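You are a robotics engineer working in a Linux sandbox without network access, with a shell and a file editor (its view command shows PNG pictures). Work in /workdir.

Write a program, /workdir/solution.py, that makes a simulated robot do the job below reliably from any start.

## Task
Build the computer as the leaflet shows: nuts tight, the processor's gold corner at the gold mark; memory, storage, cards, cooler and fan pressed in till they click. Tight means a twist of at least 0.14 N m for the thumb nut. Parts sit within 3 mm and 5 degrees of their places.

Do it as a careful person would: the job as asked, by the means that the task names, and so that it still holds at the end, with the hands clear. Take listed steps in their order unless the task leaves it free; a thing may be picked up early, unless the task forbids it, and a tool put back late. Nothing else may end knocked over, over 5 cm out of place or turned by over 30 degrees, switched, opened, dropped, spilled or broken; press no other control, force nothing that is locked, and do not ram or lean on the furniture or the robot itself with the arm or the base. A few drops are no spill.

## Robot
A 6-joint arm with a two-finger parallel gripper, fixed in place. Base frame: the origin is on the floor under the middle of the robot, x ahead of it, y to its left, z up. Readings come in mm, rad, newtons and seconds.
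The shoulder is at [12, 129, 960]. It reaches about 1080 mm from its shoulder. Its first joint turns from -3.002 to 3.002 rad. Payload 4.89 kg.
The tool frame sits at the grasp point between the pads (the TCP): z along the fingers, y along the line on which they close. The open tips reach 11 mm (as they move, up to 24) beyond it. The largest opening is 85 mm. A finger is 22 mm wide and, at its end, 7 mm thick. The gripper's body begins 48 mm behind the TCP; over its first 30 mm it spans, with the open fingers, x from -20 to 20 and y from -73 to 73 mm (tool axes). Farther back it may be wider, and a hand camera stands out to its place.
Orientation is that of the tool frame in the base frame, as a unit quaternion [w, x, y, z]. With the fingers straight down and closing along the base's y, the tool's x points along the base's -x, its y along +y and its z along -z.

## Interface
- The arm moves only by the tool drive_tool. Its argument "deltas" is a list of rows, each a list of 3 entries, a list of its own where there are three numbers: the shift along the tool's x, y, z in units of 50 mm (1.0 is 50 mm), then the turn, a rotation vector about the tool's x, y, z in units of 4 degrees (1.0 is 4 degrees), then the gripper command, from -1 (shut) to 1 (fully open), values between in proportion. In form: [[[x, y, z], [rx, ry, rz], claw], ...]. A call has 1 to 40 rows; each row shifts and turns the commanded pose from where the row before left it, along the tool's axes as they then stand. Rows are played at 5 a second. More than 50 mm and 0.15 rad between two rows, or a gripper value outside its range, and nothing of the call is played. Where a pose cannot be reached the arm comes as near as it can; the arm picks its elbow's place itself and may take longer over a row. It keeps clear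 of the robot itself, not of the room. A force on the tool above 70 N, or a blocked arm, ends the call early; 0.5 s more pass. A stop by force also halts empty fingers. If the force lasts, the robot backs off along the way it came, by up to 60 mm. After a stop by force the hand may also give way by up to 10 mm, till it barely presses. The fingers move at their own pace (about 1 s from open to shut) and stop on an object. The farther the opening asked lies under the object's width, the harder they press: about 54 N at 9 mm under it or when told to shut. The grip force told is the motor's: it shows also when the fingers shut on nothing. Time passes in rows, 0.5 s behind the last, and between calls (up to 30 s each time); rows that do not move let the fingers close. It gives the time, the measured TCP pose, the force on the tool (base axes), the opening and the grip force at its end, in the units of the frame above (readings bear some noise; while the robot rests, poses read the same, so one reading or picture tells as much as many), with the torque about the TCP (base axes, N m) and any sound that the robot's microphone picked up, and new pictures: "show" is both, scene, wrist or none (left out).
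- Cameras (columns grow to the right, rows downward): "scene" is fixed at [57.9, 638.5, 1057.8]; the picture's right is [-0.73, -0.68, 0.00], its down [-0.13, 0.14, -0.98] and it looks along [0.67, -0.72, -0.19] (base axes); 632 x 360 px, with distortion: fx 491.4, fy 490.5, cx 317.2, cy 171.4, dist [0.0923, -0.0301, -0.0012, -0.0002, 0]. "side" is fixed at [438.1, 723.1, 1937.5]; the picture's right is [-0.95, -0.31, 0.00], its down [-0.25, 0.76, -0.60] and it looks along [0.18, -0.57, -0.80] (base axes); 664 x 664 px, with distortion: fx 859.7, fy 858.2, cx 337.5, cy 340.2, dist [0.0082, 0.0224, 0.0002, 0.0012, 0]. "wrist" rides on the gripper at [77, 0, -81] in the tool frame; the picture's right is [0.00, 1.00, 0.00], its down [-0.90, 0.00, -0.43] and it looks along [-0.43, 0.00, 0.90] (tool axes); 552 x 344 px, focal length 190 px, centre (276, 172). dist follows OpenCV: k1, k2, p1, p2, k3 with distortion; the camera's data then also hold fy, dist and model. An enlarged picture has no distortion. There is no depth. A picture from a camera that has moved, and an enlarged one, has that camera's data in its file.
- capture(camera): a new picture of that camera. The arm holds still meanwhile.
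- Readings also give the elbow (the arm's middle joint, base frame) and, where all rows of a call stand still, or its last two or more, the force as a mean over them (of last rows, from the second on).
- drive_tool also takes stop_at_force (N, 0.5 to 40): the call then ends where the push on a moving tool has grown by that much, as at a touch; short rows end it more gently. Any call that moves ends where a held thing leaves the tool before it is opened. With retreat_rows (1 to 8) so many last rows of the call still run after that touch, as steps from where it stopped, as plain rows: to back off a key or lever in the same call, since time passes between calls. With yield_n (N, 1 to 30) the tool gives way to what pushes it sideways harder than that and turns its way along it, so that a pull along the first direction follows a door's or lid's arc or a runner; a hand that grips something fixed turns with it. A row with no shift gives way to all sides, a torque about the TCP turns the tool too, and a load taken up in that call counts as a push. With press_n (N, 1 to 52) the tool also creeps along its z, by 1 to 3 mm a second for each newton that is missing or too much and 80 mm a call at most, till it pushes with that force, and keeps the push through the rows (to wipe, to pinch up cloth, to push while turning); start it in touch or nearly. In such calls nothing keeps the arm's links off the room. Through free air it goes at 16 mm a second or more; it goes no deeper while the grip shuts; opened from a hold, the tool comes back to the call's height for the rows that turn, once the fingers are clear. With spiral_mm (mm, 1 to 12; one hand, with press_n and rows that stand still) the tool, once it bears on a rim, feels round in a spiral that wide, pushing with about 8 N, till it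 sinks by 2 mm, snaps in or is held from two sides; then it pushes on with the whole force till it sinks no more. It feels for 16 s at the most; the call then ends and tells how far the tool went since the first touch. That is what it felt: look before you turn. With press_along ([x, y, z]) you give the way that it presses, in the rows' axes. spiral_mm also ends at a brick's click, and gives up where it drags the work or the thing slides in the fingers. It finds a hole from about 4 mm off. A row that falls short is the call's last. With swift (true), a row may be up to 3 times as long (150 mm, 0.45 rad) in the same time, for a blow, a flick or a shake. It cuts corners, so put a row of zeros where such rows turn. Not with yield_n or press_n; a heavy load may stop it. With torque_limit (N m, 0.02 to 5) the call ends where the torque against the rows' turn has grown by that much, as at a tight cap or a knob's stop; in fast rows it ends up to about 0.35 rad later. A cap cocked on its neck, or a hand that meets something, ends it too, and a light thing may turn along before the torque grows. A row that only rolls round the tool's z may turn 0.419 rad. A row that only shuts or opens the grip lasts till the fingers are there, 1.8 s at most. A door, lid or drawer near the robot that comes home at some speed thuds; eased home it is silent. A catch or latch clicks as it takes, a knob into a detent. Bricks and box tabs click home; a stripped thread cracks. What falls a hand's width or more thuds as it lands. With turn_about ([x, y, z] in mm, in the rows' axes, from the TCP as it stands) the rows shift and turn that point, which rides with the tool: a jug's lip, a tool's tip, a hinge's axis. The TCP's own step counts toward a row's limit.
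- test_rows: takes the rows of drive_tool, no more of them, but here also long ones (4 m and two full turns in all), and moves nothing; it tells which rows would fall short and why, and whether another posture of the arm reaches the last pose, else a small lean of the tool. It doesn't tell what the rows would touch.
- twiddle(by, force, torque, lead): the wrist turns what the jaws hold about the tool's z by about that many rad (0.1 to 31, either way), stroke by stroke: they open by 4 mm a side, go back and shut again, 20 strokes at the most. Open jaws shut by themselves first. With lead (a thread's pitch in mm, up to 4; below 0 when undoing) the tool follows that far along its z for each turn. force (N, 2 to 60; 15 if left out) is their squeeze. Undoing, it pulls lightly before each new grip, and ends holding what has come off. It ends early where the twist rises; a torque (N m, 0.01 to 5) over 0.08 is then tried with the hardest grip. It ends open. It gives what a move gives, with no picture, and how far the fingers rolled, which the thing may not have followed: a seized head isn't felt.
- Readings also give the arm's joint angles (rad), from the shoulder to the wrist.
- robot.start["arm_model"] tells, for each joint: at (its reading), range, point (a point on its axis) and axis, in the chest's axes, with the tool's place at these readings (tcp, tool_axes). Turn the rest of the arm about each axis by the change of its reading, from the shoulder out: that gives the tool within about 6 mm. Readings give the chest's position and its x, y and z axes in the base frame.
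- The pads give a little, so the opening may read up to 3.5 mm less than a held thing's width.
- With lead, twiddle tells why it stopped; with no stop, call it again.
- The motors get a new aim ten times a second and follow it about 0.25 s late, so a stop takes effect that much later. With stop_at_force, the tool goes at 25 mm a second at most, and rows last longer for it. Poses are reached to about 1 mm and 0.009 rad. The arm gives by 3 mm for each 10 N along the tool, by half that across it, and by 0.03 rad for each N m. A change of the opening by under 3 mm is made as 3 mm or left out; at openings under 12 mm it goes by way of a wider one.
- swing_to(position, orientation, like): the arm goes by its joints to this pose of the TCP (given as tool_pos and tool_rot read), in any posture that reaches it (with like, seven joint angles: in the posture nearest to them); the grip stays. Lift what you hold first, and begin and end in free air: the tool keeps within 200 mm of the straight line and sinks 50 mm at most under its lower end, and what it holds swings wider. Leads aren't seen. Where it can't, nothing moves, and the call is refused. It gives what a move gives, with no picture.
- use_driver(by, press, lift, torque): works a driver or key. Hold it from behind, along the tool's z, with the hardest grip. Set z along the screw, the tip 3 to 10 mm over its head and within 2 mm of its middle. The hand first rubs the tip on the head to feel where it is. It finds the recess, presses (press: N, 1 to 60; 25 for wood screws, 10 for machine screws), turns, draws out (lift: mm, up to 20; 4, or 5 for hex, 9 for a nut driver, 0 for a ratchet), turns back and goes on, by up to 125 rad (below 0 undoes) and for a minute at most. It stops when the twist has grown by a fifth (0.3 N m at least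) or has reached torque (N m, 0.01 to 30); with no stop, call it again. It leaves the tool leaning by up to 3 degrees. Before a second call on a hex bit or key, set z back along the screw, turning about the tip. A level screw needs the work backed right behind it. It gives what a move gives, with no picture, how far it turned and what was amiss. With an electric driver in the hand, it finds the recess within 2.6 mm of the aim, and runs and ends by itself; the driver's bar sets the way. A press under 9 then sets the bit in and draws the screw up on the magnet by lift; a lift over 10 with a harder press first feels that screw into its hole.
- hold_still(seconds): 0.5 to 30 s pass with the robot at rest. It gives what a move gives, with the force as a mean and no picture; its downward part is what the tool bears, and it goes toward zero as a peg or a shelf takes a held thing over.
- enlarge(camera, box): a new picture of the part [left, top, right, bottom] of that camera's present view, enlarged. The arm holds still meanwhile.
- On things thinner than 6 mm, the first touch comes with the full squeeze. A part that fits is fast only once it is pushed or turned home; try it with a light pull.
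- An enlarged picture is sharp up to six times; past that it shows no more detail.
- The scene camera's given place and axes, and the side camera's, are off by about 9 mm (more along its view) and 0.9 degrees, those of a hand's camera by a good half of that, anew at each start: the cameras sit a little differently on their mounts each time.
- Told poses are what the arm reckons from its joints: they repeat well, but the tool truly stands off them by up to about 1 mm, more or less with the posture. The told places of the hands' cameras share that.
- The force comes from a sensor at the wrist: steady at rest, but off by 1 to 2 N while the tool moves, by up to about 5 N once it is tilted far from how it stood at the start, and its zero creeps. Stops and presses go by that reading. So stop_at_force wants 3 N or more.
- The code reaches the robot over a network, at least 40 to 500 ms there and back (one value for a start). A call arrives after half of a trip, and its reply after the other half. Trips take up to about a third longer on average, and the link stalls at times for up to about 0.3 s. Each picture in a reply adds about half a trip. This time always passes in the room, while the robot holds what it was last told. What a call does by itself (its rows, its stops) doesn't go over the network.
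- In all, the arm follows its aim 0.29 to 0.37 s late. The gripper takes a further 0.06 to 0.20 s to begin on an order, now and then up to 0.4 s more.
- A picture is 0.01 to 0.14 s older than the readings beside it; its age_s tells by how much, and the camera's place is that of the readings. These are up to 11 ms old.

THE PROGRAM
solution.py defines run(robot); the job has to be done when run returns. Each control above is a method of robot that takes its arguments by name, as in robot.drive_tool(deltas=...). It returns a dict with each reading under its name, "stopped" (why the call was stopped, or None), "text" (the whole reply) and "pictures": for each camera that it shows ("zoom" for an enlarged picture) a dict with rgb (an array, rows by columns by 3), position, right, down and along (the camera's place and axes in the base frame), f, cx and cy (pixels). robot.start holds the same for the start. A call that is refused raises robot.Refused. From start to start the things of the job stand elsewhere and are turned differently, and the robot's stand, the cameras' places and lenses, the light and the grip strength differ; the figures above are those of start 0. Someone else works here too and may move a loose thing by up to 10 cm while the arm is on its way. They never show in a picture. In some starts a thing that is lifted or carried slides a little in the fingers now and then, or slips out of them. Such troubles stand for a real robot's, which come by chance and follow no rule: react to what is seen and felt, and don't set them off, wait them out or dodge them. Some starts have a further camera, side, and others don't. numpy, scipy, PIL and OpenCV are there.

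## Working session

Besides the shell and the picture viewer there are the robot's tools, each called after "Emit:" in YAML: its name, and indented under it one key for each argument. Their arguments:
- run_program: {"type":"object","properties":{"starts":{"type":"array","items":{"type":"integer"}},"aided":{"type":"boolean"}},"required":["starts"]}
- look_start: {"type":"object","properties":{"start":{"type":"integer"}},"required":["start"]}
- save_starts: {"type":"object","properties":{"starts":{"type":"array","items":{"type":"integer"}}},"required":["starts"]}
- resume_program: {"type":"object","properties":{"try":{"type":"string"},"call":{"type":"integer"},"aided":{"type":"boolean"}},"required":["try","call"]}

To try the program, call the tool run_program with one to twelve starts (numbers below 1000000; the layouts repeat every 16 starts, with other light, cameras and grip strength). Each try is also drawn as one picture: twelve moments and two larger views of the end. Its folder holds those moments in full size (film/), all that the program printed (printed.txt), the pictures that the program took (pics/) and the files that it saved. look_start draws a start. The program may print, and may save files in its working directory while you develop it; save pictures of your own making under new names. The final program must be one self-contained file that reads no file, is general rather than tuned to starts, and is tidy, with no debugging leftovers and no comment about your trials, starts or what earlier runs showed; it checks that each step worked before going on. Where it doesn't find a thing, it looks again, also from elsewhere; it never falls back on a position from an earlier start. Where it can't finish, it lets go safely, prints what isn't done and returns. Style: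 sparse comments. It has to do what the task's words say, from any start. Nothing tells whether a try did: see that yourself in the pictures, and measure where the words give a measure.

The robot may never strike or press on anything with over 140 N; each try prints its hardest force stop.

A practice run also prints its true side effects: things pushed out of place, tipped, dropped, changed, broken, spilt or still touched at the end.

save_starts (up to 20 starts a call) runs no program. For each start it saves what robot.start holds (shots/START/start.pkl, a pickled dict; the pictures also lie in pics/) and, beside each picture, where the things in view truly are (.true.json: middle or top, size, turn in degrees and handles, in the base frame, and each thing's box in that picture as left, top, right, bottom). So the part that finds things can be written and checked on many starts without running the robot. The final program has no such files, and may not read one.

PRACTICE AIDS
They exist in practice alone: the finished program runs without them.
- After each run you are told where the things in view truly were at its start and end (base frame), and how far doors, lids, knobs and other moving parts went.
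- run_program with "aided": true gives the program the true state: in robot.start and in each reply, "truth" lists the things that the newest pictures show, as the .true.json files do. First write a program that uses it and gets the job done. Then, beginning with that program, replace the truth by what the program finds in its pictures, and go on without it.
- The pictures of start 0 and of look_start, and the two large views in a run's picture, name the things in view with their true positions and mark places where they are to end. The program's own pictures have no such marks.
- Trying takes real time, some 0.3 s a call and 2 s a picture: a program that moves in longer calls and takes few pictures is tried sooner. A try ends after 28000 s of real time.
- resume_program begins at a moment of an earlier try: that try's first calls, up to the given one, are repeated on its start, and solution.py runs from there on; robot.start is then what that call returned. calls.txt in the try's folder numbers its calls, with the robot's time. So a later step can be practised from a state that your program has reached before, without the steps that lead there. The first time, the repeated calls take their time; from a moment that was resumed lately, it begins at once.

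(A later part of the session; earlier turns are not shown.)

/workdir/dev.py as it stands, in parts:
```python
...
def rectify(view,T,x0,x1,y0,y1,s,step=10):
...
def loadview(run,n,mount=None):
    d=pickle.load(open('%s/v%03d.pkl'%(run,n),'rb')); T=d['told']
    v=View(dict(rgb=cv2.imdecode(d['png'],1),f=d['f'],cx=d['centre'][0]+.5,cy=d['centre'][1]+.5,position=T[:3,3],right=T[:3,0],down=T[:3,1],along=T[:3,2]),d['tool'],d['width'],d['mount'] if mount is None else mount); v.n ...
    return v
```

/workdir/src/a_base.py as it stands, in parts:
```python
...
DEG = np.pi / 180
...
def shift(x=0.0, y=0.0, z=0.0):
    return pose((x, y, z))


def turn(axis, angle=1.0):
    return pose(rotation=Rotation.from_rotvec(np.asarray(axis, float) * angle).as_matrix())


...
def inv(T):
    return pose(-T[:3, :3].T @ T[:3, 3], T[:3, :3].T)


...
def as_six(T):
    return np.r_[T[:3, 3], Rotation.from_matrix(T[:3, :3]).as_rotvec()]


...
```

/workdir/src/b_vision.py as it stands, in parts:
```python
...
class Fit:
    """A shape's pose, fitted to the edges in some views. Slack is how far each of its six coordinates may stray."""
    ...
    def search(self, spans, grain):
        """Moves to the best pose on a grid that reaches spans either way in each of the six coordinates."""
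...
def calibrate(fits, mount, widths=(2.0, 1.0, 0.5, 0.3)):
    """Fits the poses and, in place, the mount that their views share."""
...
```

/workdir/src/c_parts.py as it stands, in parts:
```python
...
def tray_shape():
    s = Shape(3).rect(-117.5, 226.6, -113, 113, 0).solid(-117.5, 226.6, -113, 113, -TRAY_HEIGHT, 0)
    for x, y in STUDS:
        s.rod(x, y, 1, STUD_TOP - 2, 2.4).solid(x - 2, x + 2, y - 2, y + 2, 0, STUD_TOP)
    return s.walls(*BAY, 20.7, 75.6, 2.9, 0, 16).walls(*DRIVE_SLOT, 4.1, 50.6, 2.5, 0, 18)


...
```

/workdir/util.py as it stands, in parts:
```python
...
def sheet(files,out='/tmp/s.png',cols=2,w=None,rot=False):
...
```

Emit:
run_program:
  starts: [0,1,2,3,4,5,6,7,8,9,12,14]

```text
start 0: the program ran to its end; ended at 34 s after 21 calls; force stops 0; side effects: none; picture: runs/007_start0/film.png
truly, at the start (base frame, mm): mainboard middle [851.0, 225.0, 756.0], turned -84.0 degrees; spacer middle [683.0, 170.0, 747.0], turned 102.0 degrees; spacer middle [683.0, 39.0, 747.0], turned -178.0 degrees; spacer middle [617.0, -120.0, 747.0], turned -132.0 degrees; spacer middle [641.0, -188.0, 747.0], turned 131.0 degrees; processor middle [652.0, 125.0, 754.0], turned -90.0 degrees; power supply middle [701.0, -425.0, 781.0], turned 13.0 degrees; drive middle [875.0, -455.0, 778.0], turned 0.0 degrees; thumb nut middle [665.0, -42.0, 747.0], turned -45.0 degrees; thumb nut middle [674.0, -130.0, 747.0], turned 15.0 degrees; thumb nut middle [657.0, -231.0, 747.0], turned -87.0 degrees; thumb nut middle [612.0, -261.0, 747.0], turned -29.0 degrees; storage module middle [609.0, -459.0, 747.0], turned -92.0 degrees; memory stick middle [789.0, -415.0, 761.0], turned 0.0 degrees; memory stick middle [829.0, -415.0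, 761.0], turned 0.0 degrees; cooler middle [653.0, 321.0, 782.0], turned -112.0 degrees
truly, at the end (base frame, mm): mainboard middle [851.0, 225.0, 756.0], turned -84.0 degrees; spacer middle [683.0, 170.0, 747.0], turned 102.0 degrees; spacer middle [683.0, 39.0, 747.0], turned -178.0 degrees; spacer middle [617.0, -120.0, 747.0], turned -132.0 degrees; spacer middle [641.0, -188.0, 747.0], turned 131.0 degrees; processor middle [652.0, 125.0, 754.0], turned -90.0 degrees; power supply middle [701.0, -425.0, 781.0], turned 13.0 degrees; drive middle [875.0, -455.0, 778.0], turned 0.0 degrees; thumb nut middle [665.0, -42.0, 747.0], turned -45.0 degrees; thumb nut middle [674.0, -130.0, 747.0], turned 15.0 degrees; thumb nut middle [657.0, -231.0, 747.0], turned -87.0 degrees; thumb nut middle [612.0, -261.0, 747.0], turned -29.0 degrees; storage module middle [609.0, -459.0, 747.0], turned -92.0 degrees; memory stick middle [789.0, -415.0, 761.0], turned 0.0 degrees; memory stick middle [829.0, -415.0, 761.0], turned 0.0 degrees; cooler middle [653.0, 321.0, 782.0], turned -112.0 degrees

start 1: the program ran to its end; ended at 33 s after 21 calls; force stops 0; side effects: none; picture: runs/007_start1/film.png
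truly, at the start (base frame, mm): mainboard middle [949.0, 264.0, 756.0], turned 112.0 degrees; spacer middle [625.0, 216.0, 747.0], turned 93.0 degrees; spacer middle [666.0, -30.0, 747.0], turned -171.0 degrees; spacer middle [624.0, -249.0, 747.0], turned -159.0 degrees; spacer middle [664.0, -70.0, 747.0], turned -49.0 degrees; processor middle [652.0, 125.0, 754.0], turned -90.0 degrees; power supply middle [684.0, -389.0, 781.0], turned -41.0 degrees; drive middle [875.0, -455.0, 778.0], turned 0.0 degrees; thumb nut middle [636.0, -133.0, 747.0], turned -15.0 degrees; thumb nut middle [624.0, -177.0, 747.0], turned -30.0 degrees; thumb nut middle [670.0, -221.0, 747.0], turned 167.0 degrees; thumb nut middle [583.0, -278.0, 747.0], turned 150.0 degrees; storage module middle [711.0, -518.0, 747.0], turned -119.0 degrees; memory stick middle [789.0, -415.0, 761.0], turned 0.0 degrees; memory stick middle [829.0, -415.0, 761.0], turned 0.0 degrees; cooler middle [656.0, 338.0, 782.0], turned -162.0 degrees
truly, at the end (base frame, mm): mainboard middle [949.0, 264.0, 756.0], turned 112.0 degrees; spacer middle [625.0, 216.0, 747.0], turned 93.0 degrees; spacer middle [666.0, -30.0, 747.0], turned -171.0 degrees; spacer middle [624.0, -249.0, 747.0], turned -159.0 degrees; spacer middle [664.0, -70.0, 747.0], turned -49.0 degrees; processor middle [652.0, 125.0, 754.0], turned -90.0 degrees; power supply middle [684.0, -389.0, 781.0], turned -41.0 degrees; drive middle [875.0, -455.0, 778.0], turned 0.0 degrees; thumb nut middle [636.0, -133.0, 747.0], turned -15.0 degrees; thumb nut middle [624.0, -177.0, 747.0], turned -30.0 degrees; thumb nut middle [670.0, -221.0, 747.0], turned 167.0 degrees; thumb nut middle [583.0, -278.0, 747.0], turned 150.0 degrees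; storage module middle [711.0, -518.0, 747.0], turned -119.0 degrees; memory stick middle [789.0, -415.0, 761.0], turned 0.0 degrees; memory stick middle [829.0, -415.0, 761.0], turned 0.0 degrees; cooler middle [656.0, 338.0, 782.0], turned -162.0 degrees

start 2: the program ran to its end; ended at 35 s after 21 calls; force stops 0; side effects: none; picture: runs/007_start2/film.png
truly, at the start (base frame, mm): mainboard middle [887.0, 130.0, 756.0], turned -91.0 degrees; spacer middle [728.0, -35.0, 747.0], turned 127.0 degrees; spacer middle [654.0, -155.0, 747.0], turned 111.0 degrees; spacer middle [780.0, -430.0, 747.0], turned -91.0 degrees; spacer middle [725.0, -87.0, 747.0], turned -125.0 degrees; processor middle [702.0, 25.0, 754.0], turned -90.0 degrees; power supply middle [767.0, -541.0, 781.0], turned 22.0 degrees; drive middle [925.0, -555.0, 778.0], turned 0.0 degrees; thumb nut middle [730.0, -367.0, 747.0], turned -3.0 degrees; thumb nut middle [709.0, -171.0, 747.0], turned 168.0 degrees; thumb nut middle [704.0, -295.0, 747.0], turned 114.0 degrees; thumb nut middle [730.0, -430.0, 747.0], turned -87.0 degrees; storage module middle [670.0, -594.0, 747.0], turned -51.0 degrees; memory stick middle [839.0, -515.0, 761.0], turned 0.0 degrees; memory stick middle [879.0, -515.0, 761.0], turned 0.0 degrees; cooler middle [687.0, 196.0, 782.0], turned 99.0 degrees
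truly, at the end (base frame, mm): mainboard middle [887.0, 130.0, 756.0], turned -91.0 degrees; spacer middle [728.0, -35.0, 747.0], turned 127.0 degrees; spacer middle [654.0, -155.0, 747.0], turned 111.0 degrees; spacer middle [780.0, -430.0, 747.0], turned -91.0 degrees; spacer middle [725.0, -87.0, 747.0], turned -125.0 degrees; processor middle [702.0, 25.0, 754.0], turned -90.0 degrees; power supply middle [767.0, -541.0, 781.0], turned 22.0 degrees; drive middle [925.0, -555.0, 778.0], turned 0.0 degrees; thumb nut middle [730.0, -367.0, 747.0], turned -3.0 degrees; thumb nut middle [709.0, -171.0, 747.0], turned 168.0 degrees; thumb nut middle [704.0, -295.0, 747.0], turned 114.0 degrees; thumb nut middle [730.0, -430.0, 747.0], turned -87.0 degrees; storage module middle [670.0, -594.0, 747.0], turned -51.0 degrees; memory stick middle [839.0, -515.0, 761.0], turned 0.0 degrees; memory stick middle [879.0, -515.0, 761.0], turned 0.0 degrees; cooler middle [687.0, 196.0, 782.0], turned 99.0 degrees

start 3: the program ran to its end; ended at 35 s after 21 calls; force stops 0; side effects: none; picture: runs/007_start3/film.png
truly, at the start (base frame, mm): mainboard middle [943.0, 159.0, 756.0], turned -95.0 degrees; spacer middle [579.0, -179.0, 747.0], turned 114.0 degrees; spacer middle [623.0, -489.0, 747.0], turned -14.0 degrees; spacer middle [593.0, -226.0, 747.0], turned 129.0 degrees; spacer middle [530.0, -132.0, 747.0], turned -128.0 degrees; processor middle [602.0, 25.0, 754.0], turned -90.0 degrees; power supply middle [637.0, -608.0, 781.0], turned 74.0 degrees; drive middle [825.0, -555.0, 778.0], turned 0.0 degrees; thumb nut middle [550.0, -253.0, 747.0], turned -147.0 degrees; thumb nut middle [632.0, -190.0, 747.0], turned -101.0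 degrees; thumb nut middle [562.0, -402.0, 747.0], turned 81.0 degrees; thumb nut middle [574.0, -316.0, 747.0], turned 39.0 degrees; storage module middle [654.0, -446.0, 747.0], turned 1.0 degrees; memory stick middle [739.0, -515.0, 761.0], turned 0.0 degrees; memory stick middle [779.0, -515.0, 761.0], turned 0.0 degrees; cooler middle [687.0, 180.0, 782.0], turned -8.0 degrees
truly, at the end (base frame, mm): mainboard middle [943.0, 159.0, 756.0], turned -95.0 degrees; spacer middle [579.0, -179.0, 747.0], turned 114.0 degrees; spacer middle [623.0, -489.0, 747.0], turned -14.0 degrees; spacer middle [593.0, -226.0, 747.0], turned 129.0 degrees; spacer middle [530.0, -132.0, 747.0], turned -128.0 degrees; processor middle [602.0, 25.0, 754.0], turned -90.0 degrees; power supply middle [637.0, -608.0, 781.0], turned 74.0 degrees; drive middle [825.0, -555.0, 778.0], turned 0.0 degrees; thumb nut middle [550.0, -253.0, 747.0], turned -147.0 degrees; thumb nut middle [632.0, -190.0, 747.0], turned -101.0 degrees; thumb nut middle [562.0, -402.0, 747.0], turned 81.0 degrees; thumb nut middle [574.0, -316.0, 747.0], turned 39.0 degrees; storage module middle [654.0, -446.0, 747.0], turned 1.0 degrees; memory stick middle [739.0, -515.0, 761.0], turned 0.0 degrees; memory stick middle [779.0, -515.0, 761.0], turned 0.0 degrees; cooler middle [687.0, 180.0, 782.0], turned -8.0 degrees

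start 4: the program ran to its end; ended at 37 s after 21 calls; force stops 0; side effects: none; picture: runs/007_start4/film.png
truly, at the start (base frame, mm): mainboard middle [917.0, 259.0, 756.0], turned -93.0 degrees; spacer middle [668.0, 33.0, 747.0], turned -122.0 degrees; spacer middle [1018.0, 26.0, 747.0], turned -126.0 degrees; spacer middle [752.0, -268.0, 747.0], turned 91.0 degrees; spacer middle [707.0, 117.0, 747.0], turned 154.0 degrees; processor middle [702.0, 175.0, 754.0], turned -90.0 degrees; power supply middle [779.0, -369.0, 781.0], turned 3.0 degrees; drive middle [925.0, -405.0, 778.0], turned 0.0 degrees; thumb nut middle [678.0, -20.0, 747.0], turned 154.0 degrees; thumb nut middle [725.0, -100.0, 747.0], turned -153.0 degrees; thumb nut middle [708.0, -219.0, 747.0], turned 134.0 degrees; thumb nut middle [640.0, -188.0, 747.0], turned 179.0 degrees; storage module middle [697.0, -374.0, 747.0], turned -74.0 degrees; memory stick middle [839.0, -365.0, 761.0], turned 0.0 degrees; memory stick middle [879.0, -365.0, 761.0], turned 0.0 degrees; cooler middle [702.0, 377.0, 782.0], turned -57.0 degrees
truly, at the end (base frame, mm): mainboard middle [917.0, 259.0, 756.0], turned -93.0 degrees; spacer middle [668.0, 33.0, 747.0], turned -122.0 degrees; spacer middle [1018.0, 26.0, 747.0], turned -126.0 degrees; spacer middle [752.0, -268.0, 747.0], turned 91.0 degrees; spacer middle [707.0, 117.0, 747.0], turned 154.0 degrees; processor middle [702.0, 175.0, 754.0], turned -90.0 degrees; power supply middle [779.0, -369.0, 781.0], turned 3.0 degrees; drive middle [925.0, -405.0, 778.0], turned 0.0 degrees; thumb nut middle [678.0, -20.0, 747.0], turned 154.0 degrees; thumb nut middle [725.0, -100.0, 747.0], turned -153.0 degrees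; thumb nut middle [708.0, -219.0, 747.0], turned 134.0 degrees; thumb nut middle [640.0, -188.0, 747.0], turned 179.0 degrees; storage module middle [697.0, -374.0, 747.0], turned -74.0 degrees; memory stick middle [839.0, -365.0, 761.0], turned 0.0 degrees; memory stick middle [879.0, -365.0, 761.0], turned 0.0 degrees; cooler middle [702.0, 377.0, 782.0], turned -57.0 degrees

start 5: the program ran to its end; ended at 41 s after 21 calls; force stops 0; side effects: none; picture: runs/007_start5/film.png
truly, at the start (base frame, mm): mainboard middle [795.0, 224.0, 756.0], turned -178.0 degrees; spacer middle [868.0, -128.0, 747.0], turned 163.0 degrees; spacer middle [527.0, -166.0, 747.0], turned -37.0 degrees; spacer middle [535.0, -66.0, 747.0], turned 18.0 degrees; spacer middle [575.0, -276.0, 747.0], turned 103.0 degrees; processor middle [552.0, 75.0, 754.0], turned -90.0 degrees; power supply middle [635.0, -432.0, 781.0], turned 0.0 degrees; drive middle [775.0, -505.0, 778.0], turned 0.0 degrees; thumb nut middle [550.0, -110.0, 747.0], turned -146.0 degrees; thumb nut middle [538.0, -208.0, 747.0], turned -114.0 degrees; thumb nut middle [546.0, -357.0, 747.0], turned 174.0 degrees; thumb nut middle [525.0, -433.0, 747.0], turned -131.0 degrees; storage module middle [557.0, -556.0, 747.0], turned 155.0 degrees; memory stick middle [689.0, -465.0, 761.0], turned 0.0 degrees; memory stick middle [729.0, -465.0, 761.0], turned 0.0 degrees; cooler middle [513.0, 170.0, 782.0], turned 96.0 degrees
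truly, at the end (base frame, mm): mainboard middle [795.0, 224.0, 756.0], turned -178.0 degrees; spacer middle [868.0, -128.0, 747.0], turned 163.0 degrees; spacer middle [527.0, -166.0, 747.0], turned -37.0 degrees; spacer middle [535.0, -66.0, 747.0], turned 18.0 degrees; spacer middle [575.0, -276.0, 747.0], turned 103.0 degrees; processor middle [552.0, 75.0, 754.0], turned -90.0 degrees; power supply middle [635.0, -432.0, 781.0], turned 0.0 degrees; drive middle [775.0, -505.0, 778.0], turned 0.0 degrees; thumb nut middle [550.0, -110.0, 747.0], turned -146.0 degrees; thumb nut middle [538.0, -208.0, 747.0], turned -114.0 degrees; thumb nut middle [546.0, -357.0, 747.0], turned 174.0 degrees; thumb nut middle [525.0, -433.0, 747.0], turned -131.0 degrees; storage module middle [557.0, -556.0, 747.0], turned 155.0 degrees; memory stick middle [689.0, -465.0, 761.0], turned 0.0 degrees; memory stick middle [729.0, -465.0, 761.0], turned 0.0 degrees; cooler middle [513.0, 170.0, 782.0], turned 96.0 degrees

start 6: the program ran to its end; ended at 36 s after 21 calls; force stops 0; side effects: none; picture: runs/007_start6/film.png
truly, at the start (base frame, mm): mainboard middle [937.0, 210.0, 756.0], turned -90.0 degrees; spacer middle [799.0, 191.0, 747.0], turned -5.0 degrees; spacer middle [698.0, 190.0, 747.0], turned 21.0 degrees; spacer middle [752.0, 65.0, 747.0], turned -132.0 degrees; spacer middle [785.0, -2.0, 747.0], turned 1.0 degrees; processor middle [752.0, 125.0, 754.0], turned -90.0 degrees; power supply middle [815.0, -406.0, 781.0], turned 11.0 degrees; drive middle [975.0, -455.0, 778.0], turned 0.0 degrees; thumb nut middle [743.0, -74.0, 747.0], turned 138.0 degrees; thumb nut middle [738.0, -138.0, 747.0], turned 52.0 degrees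; thumb nut middle [779.0, -200.0, 747.0], turned -175.0 degrees; thumb nut middle [739.0, -217.0, 747.0], turned 162.0 degrees; storage module middle [723.0, -532.0, 747.0], turned 13.0 degrees; memory stick middle [889.0, -415.0, 761.0], turned 0.0 degrees; memory stick middle [929.0, -415.0, 761.0], turned 0.0 degrees; cooler middle [745.0, 275.0, 782.0], turned -177.0 degrees
truly, at the end (base frame, mm): mainboard middle [937.0, 210.0, 756.0], turned -90.0 degrees; spacer middle [799.0, 191.0, 747.0], turned -5.0 degrees; spacer middle [698.0, 190.0, 747.0], turned 21.0 degrees; spacer middle [752.0, 65.0, 747.0], turned -132.0 degrees; spacer middle [785.0, -2.0, 747.0], turned 1.0 degrees; processor middle [752.0, 125.0, 754.0], turned -90.0 degrees; power supply middle [815.0, -406.0, 781.0], turned 11.0 degrees; drive middle [975.0, -455.0, 778.0], turned 0.0 degrees; thumb nut middle [743.0, -74.0, 747.0], turned 138.0 degrees; thumb nut middle [738.0, -138.0, 747.0], turned 52.0 degrees; thumb nut middle [779.0, -200.0, 747.0], turned -175.0 degrees; thumb nut middle [739.0, -217.0, 747.0], turned 162.0 degrees; storage module middle [723.0, -532.0, 747.0], turned 13.0 degrees; memory stick middle [889.0, -415.0, 761.0], turned 0.0 degrees; memory stick middle [929.0, -415.0, 761.0], turned 0.0 degrees; cooler middle [745.0, 275.0, 782.0], turned -177.0 degrees

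start 7: the program ran to its end; ended at 38 s after 21 calls; force stops 0; side effects: none; picture: runs/007_start7/film.png
truly, at the start (base frame, mm): mainboard middle [763.0, 260.0, 756.0], turned 163.0 degrees; spacer middle [564.0, 53.0, 747.0], turned 68.0 degrees; spacer middle [583.0, -56.0, 747.0], turned 33.0 degrees; spacer middle [504.0, 180.0, 747.0], turned -150.0 degrees; spacer middle [560.0, -289.0, 747.0], turned 36.0 degrees; processor middle [552.0, 125.0, 754.0], turned -90.0 degrees; power supply middle [580.0, -421.0, 781.0], turned -50.0 degrees; drive middle [775.0, -455.0, 778.0], turned 0.0 degrees; thumb nut middle [539.0, -51.0, 747.0], turned 113.0 degrees; thumb nut middle [568.0, -173.0, 747.0], turned 74.0 degrees; thumb nut middle [604.0, -311.0, 747.0], turned -118.0 degrees; thumb nut middle [510.0, -310.0, 747.0], turned 62.0 degrees; storage module middle [512.0, -127.0, 747.0], turned 71.0 degrees; memory stick middle [689.0, -415.0, 761.0], turned 0.0 degrees; memory stick middle [729.0, -415.0, 761.0], turned 0.0 degrees; cooler middle [537.0, 278.0, 782.0], turned 75.0 degrees
truly, at the end (base frame, mm): mainboard middle [763.0, 260.0, 756.0], turned 163.0 degrees; spacer middle [564.0, 53.0, 747.0], turned 68.0 degrees; spacer middle [583.0, -56.0, 747.0], turned 33.0 degrees; spacer middle [504.0, 180.0, 747.0], turned -150.0 degrees; spacer middle [560.0, -289.0, 747.0], turned 36.0 degrees; processor middle [552.0, 125.0, 754.0], turned -90.0 degrees; power supply middle [580.0, -421.0, 781.0], turned -50.0 degrees; drive middle [775.0, -455.0, 778.0], turned 0.0 degrees; thumb nut middle [539.0, -51.0, 747.0], turned 113.0 degrees; thumb nut middle [568.0, -173.0, 747.0], turned 74.0 degrees; thumb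 nut middle [604.0, -311.0, 747.0], turned -118.0 degrees; thumb nut middle [510.0, -310.0, 747.0], turned 62.0 degrees; storage module middle [512.0, -127.0, 747.0], turned 71.0 degrees; memory stick middle [689.0, -415.0, 761.0], turned 0.0 degrees; memory stick middle [729.0, -415.0, 761.0], turned 0.0 degrees; cooler middle [537.0, 278.0, 782.0], turned 75.0 degrees

start 8: the program ran to its end; ended at 43 s after 21 calls; force stops 0; side effects: none; picture: runs/007_start8/film.png
truly, at the start (base frame, mm): mainboard middle [824.0, 144.0, 756.0], turned 176.0 degrees; spacer middle [563.0, -167.0, 747.0], turned -69.0 degrees; spacer middle [542.0, -131.0, 747.0], turned 96.0 degrees; spacer middle [624.0, 138.0, 747.0], turned 40.0 degrees; spacer middle [553.0, -357.0, 747.0], turned -95.0 degrees; processor middle [552.0, 25.0, 754.0], turned -90.0 degrees; power supply middle [624.0, -494.0, 781.0], turned -169.0 degrees; drive middle [775.0, -555.0, 778.0], turned 0.0 degrees; thumb nut middle [530.0, -207.0, 747.0], turned 0.0 degrees; thumb nut middle [523.0, -264.0, 747.0], turned 166.0 degrees; thumb nut middle [490.0, -323.0, 747.0], turned -108.0 degrees; thumb nut middle [527.0, -466.0, 747.0], turned 1.0 degrees; storage module middle [561.0, -633.0, 747.0], turned 149.0 degrees; memory stick middle [689.0, -515.0, 761.0], turned 0.0 degrees; memory stick middle [729.0, -515.0, 761.0], turned 0.0 degrees; cooler middle [545.0, 254.0, 782.0], turned 122.0 degrees
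truly, at the end (base frame, mm): mainboard middle [824.0, 144.0, 756.0], turned 176.0 degrees; spacer middle [563.0, -167.0, 747.0], turned -69.0 degrees; spacer middle [542.0, -131.0, 747.0], turned 96.0 degrees; spacer middle [624.0, 138.0, 747.0], turned 40.0 degrees; spacer middle [553.0, -357.0, 747.0], turned -95.0 degrees; processor middle [552.0, 25.0, 754.0], turned -90.0 degrees; power supply middle [624.0, -494.0, 781.0], turned -169.0 degrees; drive middle [775.0, -555.0, 778.0], turned 0.0 degrees; thumb nut middle [530.0, -207.0, 747.0], turned 0.0 degrees; thumb nut middle [523.0, -264.0, 747.0], turned 166.0 degrees; thumb nut middle [490.0, -323.0, 747.0], turned -108.0 degrees; thumb nut middle [527.0, -466.0, 747.0], turned 1.0 degrees; storage module middle [561.0, -633.0, 747.0], turned 149.0 degrees; memory stick middle [689.0, -515.0, 761.0], turned 0.0 degrees; memory stick middle [729.0, -515.0, 761.0], turned 0.0 degrees; cooler middle [545.0, 254.0, 782.0], turned 122.0 degrees

start 9: the program ran to its end; ended at 37 s after 21 calls; force stops 0; side effects: none; picture: runs/007_start9/film.png
truly, at the start (base frame, mm): mainboard middle [859.0, 116.0, 756.0], turned 11.0 degrees; spacer middle [581.0, -52.0, 747.0], turned 68.0 degrees; spacer middle [623.0, -345.0, 747.0], turned 46.0 degrees; spacer middle [683.0, 109.0, 747.0], turned -27.0 degrees; spacer middle [639.0, -401.0, 747.0], turned -62.0 degrees; processor middle [652.0, 25.0, 754.0], turned -90.0 degrees; power supply middle [707.0, -530.0, 781.0], turned 0.0 degrees; drive middle [875.0, -555.0, 778.0], turned 0.0 degrees; thumb nut middle [629.0, -143.0, 747.0], turned -173.0 degrees; thumb nut middle [594.0, -249.0, 747.0], turned -174.0 degrees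; thumb nut middle [639.0, -270.0, 747.0], turned -128.0 degrees; thumb nut middle [679.0, -327.0, 747.0], turned 152.0 degrees; storage module middle [630.0, -566.0, 747.0], turned -79.0 degrees; memory stick middle [789.0, -515.0, 761.0], turned 0.0 degrees; memory stick middle [829.0, -515.0, 761.0], turned 0.0 degrees; cooler middle [662.0, 199.0, 793.0], turned -84.0 degrees
truly, at the end (base frame, mm): mainboard middle [859.0, 116.0, 756.0], turned 11.0 degrees; spacer middle [581.0, -52.0, 747.0], turned 68.0 degrees; spacer middle [623.0, -345.0, 747.0], turned 46.0 degrees; spacer middle [683.0, 109.0, 747.0], turned -27.0 degrees; spacer middle [639.0, -401.0, 747.0], turned -62.0 degrees; processor middle [652.0, 25.0, 754.0], turned -90.0 degrees; power supply middle [707.0, -530.0, 781.0], turned 0.0 degrees; drive middle [875.0, -555.0, 778.0], turned 0.0 degrees; thumb nut middle [629.0, -143.0, 747.0], turned -173.0 degrees; thumb nut middle [594.0, -249.0, 747.0], turned -174.0 degrees; thumb nut middle [639.0, -270.0, 747.0], turned -128.0 degrees; thumb nut middle [679.0, -327.0, 747.0], turned 152.0 degrees; storage module middle [630.0, -566.0, 747.0], turned -79.0 degrees; memory stick middle [789.0, -515.0, 761.0], turned 0.0 degrees; memory stick middle [829.0, -515.0, 761.0], turned 0.0 degrees; cooler middle [662.0, 199.0, 793.0], turned -84.0 degrees

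start 12: the program ran to its end; ended at 40 s after 21 calls; force stops 0; side effects: none; picture: runs/007_start12/film.png
truly, at the start (base frame, mm): mainboard middle [738.0, -246.0, 756.0], turned 50.0 degrees; spacer middle [461.0, -165.0, 747.0], turned -10.0 degrees; spacer middle [370.0, -332.0, 747.0], turned 128.0 degrees; spacer middle [299.0, -600.0, 747.0], turned 167.0 degrees; spacer middle [268.0, -383.0, 747.0], turned 68.0 degrees; processor middle [514.0, -196.0, 754.0], turned -135.0 degrees; power supply middle [115.0, -607.0, 781.0], turned -42.0 degrees; drive middle [262.0, -764.0, 778.0], turned -45.0 degrees; thumb nut middle [299.0, -416.0, 747.0], turned 16.0 degrees; thumb nut middle [237.0, -502.0, 747.0], turned 113.0 degrees; thumb nut middle [229.0, -452.0, 747.0], turned -138.0 degrees; thumb nut middle [219.0, -548.0, 747.0], turned 9.0 degrees; storage module middle [208.0, -821.0, 747.0], turned 139.0 degrees; memory stick middle [229.0, -674.0, 761.0], turned -45.0 degrees; memory stick middle [257.0, -702.0, 761.0], turned -45.0 degrees; cooler middle [662.0, -44.0, 782.0], turned 155.0 degrees
truly, at the end (base frame, mm): mainboard middle [738.0, -246.0, 756.0], turned 50.0 degrees; spacer middle [461.0, -165.0, 747.0], turned -10.0 degrees; spacer middle [370.0, -332.0, 747.0], turned 128.0 degrees; spacer middle [299.0, -600.0, 747.0], turned 167.0 degrees; spacer middle [268.0, -383.0, 747.0], turned 68.0 degrees; processor middle [514.0, -196.0, 754.0], turned -135.0 degrees; power supply middle [115.0, -607.0, 781.0], turned -42.0 degrees; drive middle [262.0, -764.0, 778.0], turned -45.0 degrees; thumb nut middle [299.0, -416.0, 747.0], turned 16.0 degrees; thumb nut middle [237.0, -502.0, 747.0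], turned 113.0 degrees; thumb nut middle [229.0, -452.0, 747.0], turned -138.0 degrees; thumb nut middle [219.0, -548.0, 747.0], turned 9.0 degrees; storage module middle [208.0, -821.0, 747.0], turned 139.0 degrees; memory stick middle [229.0, -674.0, 761.0], turned -45.0 degrees; memory stick middle [257.0, -702.0, 761.0], turned -45.0 degrees; cooler middle [662.0, -44.0, 782.0], turned 155.0 degrees

start 14: the program ran to its end; ended at 34 s after 21 calls; force stops 0; side effects: none; picture: runs/007_start14/film.png
truly, at the start (base frame, mm): mainboard middle [938.0, 255.0, 756.0], turned -16.0 degrees; spacer middle [636.0, 58.0, 747.0], turned 129.0 degrees; spacer middle [634.0, 15.0, 747.0], turned -14.0 degrees; spacer middle [628.0, -88.0, 747.0], turned -77.0 degrees; spacer middle [784.0, 90.0, 747.0], turned -87.0 degrees; processor middle [652.0, 125.0, 754.0], turned -90.0 degrees; power supply middle [705.0, -428.0, 781.0], turned 3.0 degrees; drive middle [875.0, -455.0, 778.0], turned 0.0 degrees; thumb nut middle [652.0, -53.0, 747.0], turned -175.0 degrees; thumb nut middle [635.0, -217.0, 747.0], turned -27.0 degrees; thumb nut middle [680.0, -247.0, 747.0], turned 71.0 degrees; thumb nut middle [636.0, -285.0, 747.0], turned -81.0 degrees; storage module middle [620.0, -397.0, 747.0], turned -161.0 degrees; memory stick middle [789.0, -415.0, 761.0], turned 0.0 degrees; memory stick middle [829.0, -415.0, 761.0], turned 0.0 degrees; cooler middle [722.0, 346.0, 793.0], turned -93.0 degrees
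truly, at the end (base frame, mm): mainboard middle [938.0, 255.0, 756.0], turned -16.0 degrees; spacer middle [636.0, 58.0, 747.0], turned 129.0 degrees; spacer middle [634.0, 15.0, 747.0], turned -14.0 degrees; spacer middle [628.0, -88.0, 747.0], turned -77.0 degrees; spacer middle [784.0, 90.0, 747.0], turned -87.0 degrees; processor middle [652.0, 125.0, 754.0], turned -90.0 degrees; power supply middle [705.0, -428.0, 781.0], turned 3.0 degrees; drive middle [875.0, -455.0, 778.0], turned 0.0 degrees; thumb nut middle [652.0, -53.0, 747.0], turned -175.0 degrees; thumb nut middle [635.0, -217.0, 747.0], turned -27.0 degrees; thumb nut middle [680.0, -247.0, 747.0], turned 71.0 degrees; thumb nut middle [636.0, -285.0, 747.0], turned -81.0 degrees; storage module middle [620.0, -397.0, 747.0], turned -161.0 degrees; memory stick middle [789.0, -415.0, 761.0], turned 0.0 degrees; memory stick middle [829.0, -415.0, 761.0], turned 0.0 degrees; cooler middle [722.0, 346.0, 793.0], turned -93.0 degrees
```

```bash
cd /workdir; ls -l --time-style=full-iso runs/007_start*/log.txt | cut -c30-
python3 - <<'E'
from dev import *
ims=[]
for s,ns in((1,(1,5,6,8)),(12,(1,5,7,8)),(5,(1,5,7,8))):
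    ims+=[loadview('runs/007_start%d'%s,n).rgb for n in ns]
sheet(ims,'/tmp/s.png',4,480,rot=True)
E
```

```text
 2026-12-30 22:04:32.018918969 +0000 runs/007_start0/log.txt
 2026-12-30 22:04:47.270279920 +0000 runs/007_start1/log.txt
 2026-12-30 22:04:56.298992941 +0000 runs/007_start12/log.txt
 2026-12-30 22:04:32.403343826 +0000 runs/007_start14/log.txt
 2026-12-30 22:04:38.142649484 +0000 runs/007_start2/log.txt
 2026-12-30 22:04:51.611834281 +0000 runs/007_start3/log.txt
 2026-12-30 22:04:56.211273547 +0000 runs/007_start4/log.txt
 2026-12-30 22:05:15.535290065 +0000 runs/007_start5/log.txt
 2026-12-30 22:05:12.788976488 +0000 runs/007_start6/log.txt
 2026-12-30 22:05:14.520897715 +0000 runs/007_start7/log.txt
 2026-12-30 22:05:11.943343769 +0000 runs/007_start8/log.txt
 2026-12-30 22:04:33.486478561 +0000 runs/007_start9/log.txt
```

View /tmp/s.png

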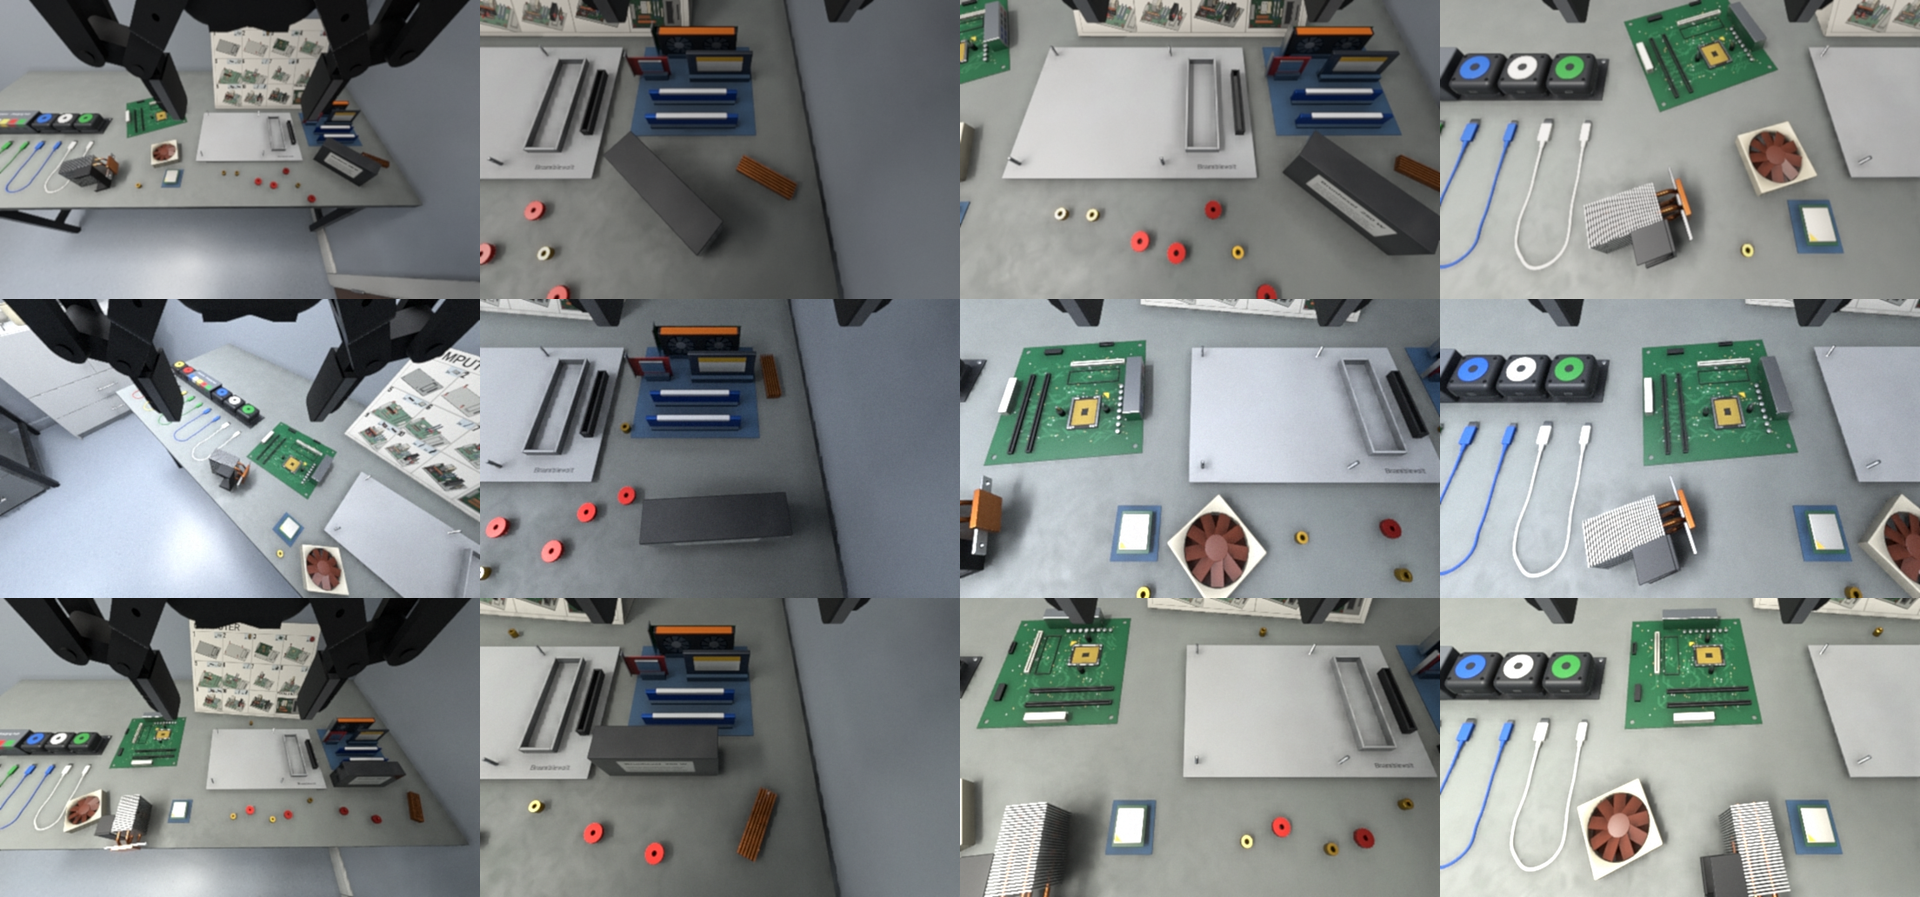

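```bash
cd /workdir; cat >> dev.py <<'E'
def truth(s):
    return json.load(open('/workdir/shots/%d/pics/000_side.true.json'%(s%16)))['things']
E
python3 - <<'E'
from dev import *
SS=[0,1,2,3,4,5,6,7,8,9,12,14]
def classes(v,white):
    rgb=cv2.GaussianBlur(v.rgb.astype(np.float32),(0,0),.7)/white
    h,s,val=cv2.split(cv2.cvtColor(rgb/255,cv2.COLOR_RGB2HSV)); h=(h+30)%360-30
    ref=np.percentile(val,65)
    out=np.repeat((np.clip(val/ref,0,1.5)*90+60)[...,None],3,2)
    for m,c in(((val<.55*ref)&(s<.3),(0,0,0)),((h<6)&(s>.35),(255,0,0)),((h>=6)&(h<16)&(s>.3),(255,0,255)),((h>=16)&(h<34)&(s>.35),(255,128,0)),((h>=34)&(h<68)&(s>.25),(255,255,0)),((h>100)&(h<175)&(s>.25),(0,255,0)),((h>190)&(h<250)&(s>.28),(0,0,255))): out[m]=c
    return out.astype(np.uint8)
ims=[]
for s in SS:
    v=loadview('runs/007_start%d'%s,6); w=np.median(v.rgb.reshape(-1,3),0); print(s,w,end='; '); w=w/w.mean()
    ims+=[classes(loadview('runs/007_start%d'%s,n),w) for n in(5,8)]
sheet(ims,'/tmp/s.png',6,330,rot=True)
E
```

```text
0 [142. 136. 129.]; Traceback (most recent call last):
  File "<stdin>", line 13, in <module>
  File "<stdin>", line 5, in classes
cv2.error: OpenCV(4.12.0) /io/opencv/modules/imgproc/src/color.simd_helpers.hpp:94: error: (-2:Unspecified error) in function 'cv::impl::{anonymous}::CvtHelper<VScn, VDcn, VDepth, sizePolicy>::CvtHelper(cv::InputArray, cv::OutputArray, int) [with VScn = cv::impl::{anonymous}::Set<3, 4>; VDcn = cv::impl::{anonymous}::Set<3>; VDepth = cv::impl::{anonymous}::Set<0, 5>; cv::impl::{anonymous}::SizePolicy sizePolicy = cv::impl::<unnamed>::NONE; cv::InputArray = const cv::_InputArray&; cv::OutputArray = const cv::_OutputArray&]'
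> Unsupported depth of input image:
>     'VDepth::contains(depth)'
> where
>     'depth' is 6 (CV_64F)
```

View /tmp/s.png

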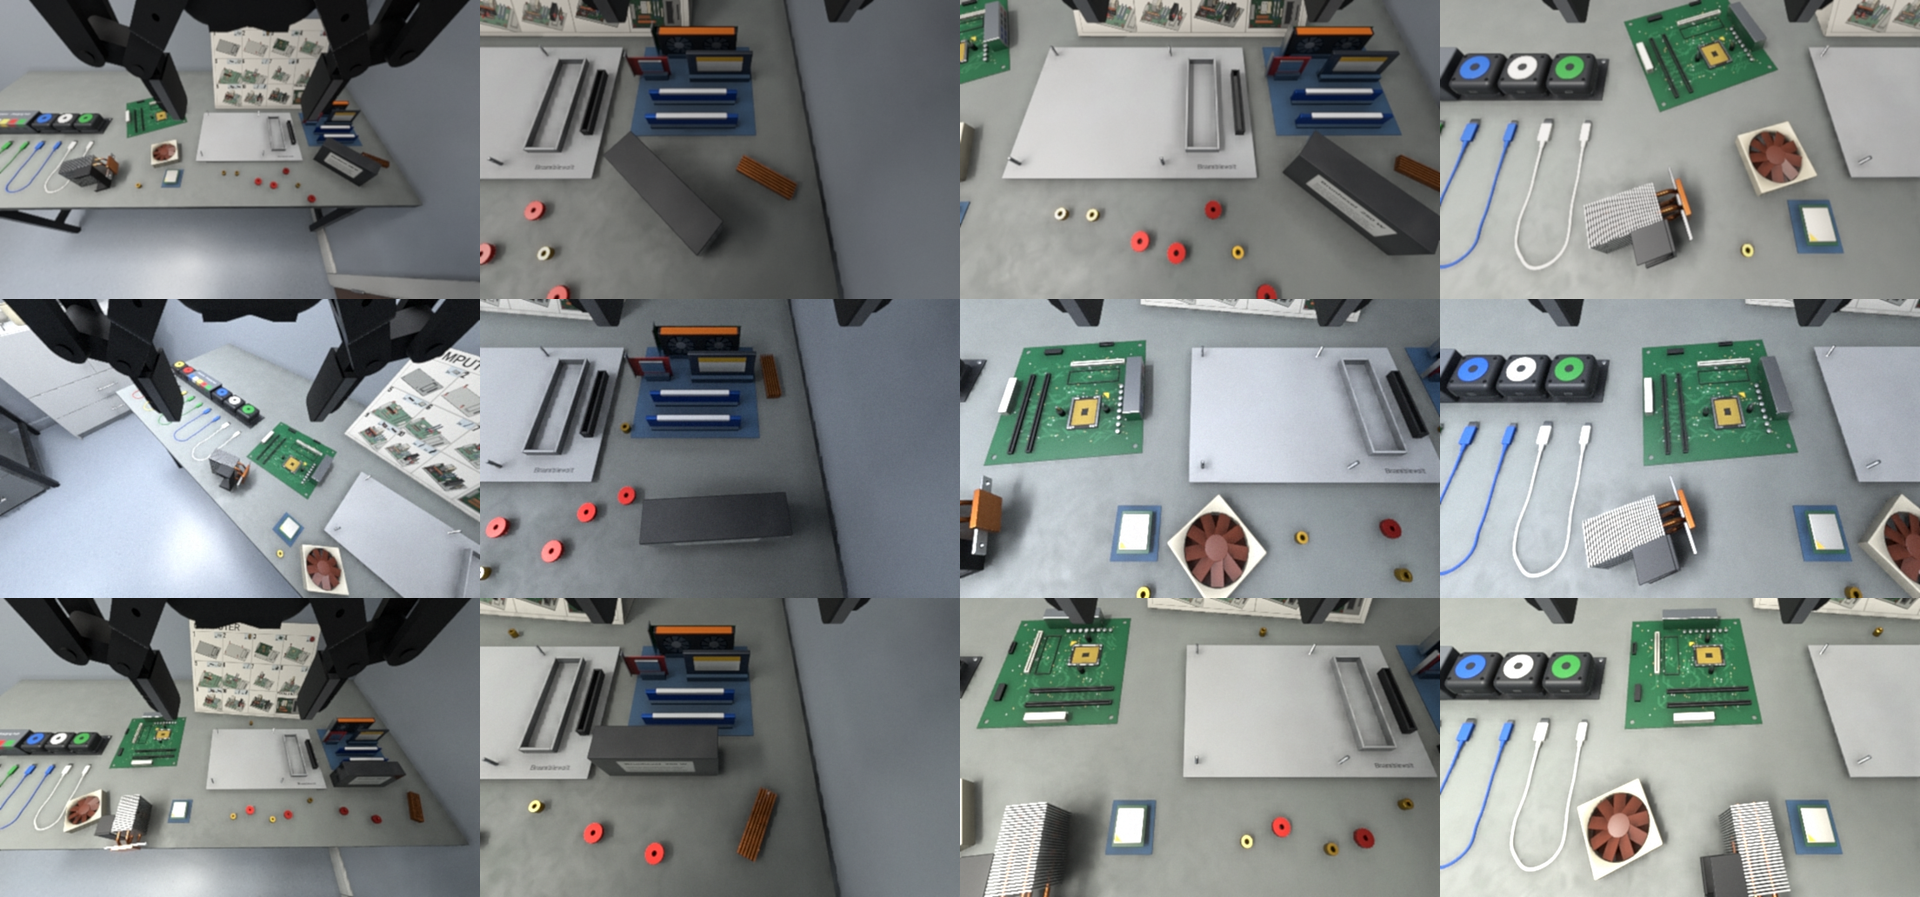

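```bash
cd /workdir; python3 - <<'E'
from dev import *
SS=[0,1,2,3,4,5,6,7,8,9,12,14]
def classes(v,white):
    rgb=(cv2.GaussianBlur(v.rgb.astype(np.float32),(0,0),.7)/white).astype(np.float32)
    h,s,val=cv2.split(cv2.cvtColor(rgb/255,cv2.COLOR_RGB2HSV)); h=(h+30)%360-30
    ref=np.percentile(val,65)
    out=np.repeat((np.clip(val/ref,0,1.5)*90+60)[...,None],3,2)
    for m,c in(((val<.55*ref)&(s<.3),(0,0,0)),((h<6)&(s>.35),(255,0,0)),((h>=6)&(h<16)&(s>.3),(255,0,255)),((h>=16)&(h<34)&(s>.35),(255,128,0)),((h>=34)&(h<68)&(s>.25),(255,255,0)),((h>100)&(h<175)&(s>.25),(0,255,0)),((h>190)&(h<250)&(s>.28),(0,0,255))): out[m]=c
    return out.astype(np.uint8)
ims=[]
for s in SS:
    v=loadview('runs/007_start%d'%s,6); w=np.median(v.rgb.reshape(-1,3),0); print(s,w,end='; '); w=w/w.mean()
    ims+=[classes(loadview('runs/007_start%d'%s,n),w) for n in(5,8)]
sheet(ims,'/tmp/s.png',6,330,rot=True)
E
```

```text
0 [142. 136. 129.]; 1 [127. 128. 124.]; 2 [116. 124. 129.]; 3 [105. 100.  93.]; 4 [114. 116. 113.]; 5 [112. 114. 108.]; 6 [131. 146. 151.]; 7 [133. 137. 130.]; 8 [97. 99. 99.]; 9 [131. 131. 131.]; 12 [118. 122. 124.]; 14 [113. 122. 123.]; 
```

View /tmp/s.png

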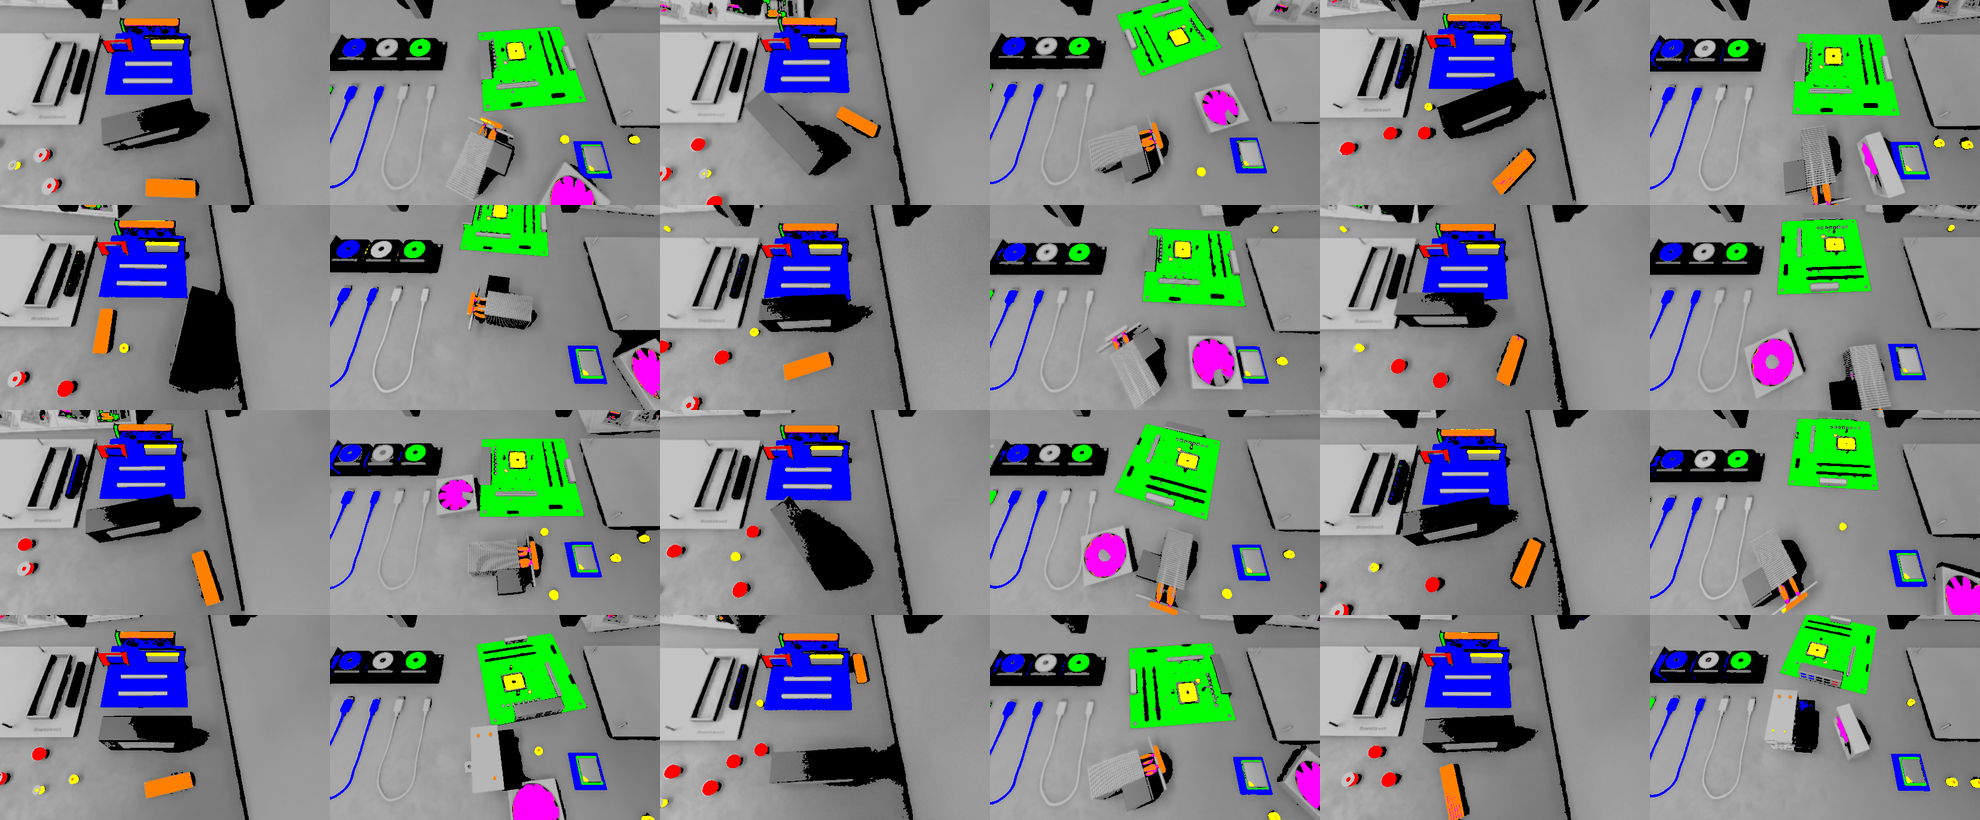

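```bash
cd /workdir; python3 - <<'E'
from dev import *
run='runs/007_start0'; tr=pickle.load(open(run+'/tray.pkl','rb')); mount=np.eye(4)
V={n:loadview(run,n,mount) for n in range(1,13)}
f=Fit(tray_shape(),tr,[V[n] for n in(5,6,7,9,10,11,12)],(20,20,5,.005,.005,.05)); f.search((10,10,0,0,0,.02),3); calibrate([f],mount,(4,2,1,.5,.3)); print(as_six(mount)*[1,1,1,1e3,1e3,1e3],as_six(inv(tr)@f.T)*[1,1,1,1e3,1e3,1e3],f.support)
D=f.T@shift(z=-10)
a=rectify(V[2],D,-900,-100,-300,300,1.15,50); b=rectify(V[1],D,-200,600,-300,300,1.15,50)
c=rectify(V[1],D@shift(0,210,0)@turn(X,62*DEG),-200,500,-20,400,1.3,50)
sheet([a,b,c,rectify(V[10],D@shift(0,210,0)@turn(X,62*DEG),-200,500,-20,400,1.3,50)],'/tmp/s.png',2,900)
E
```

```text
[ 5.61  3.52  2.12  0.03  0.67 -0.4 ] [-1.19 -0.91 -1.26 -0.56 -0.61  0.79] 0.8966213734851267
```

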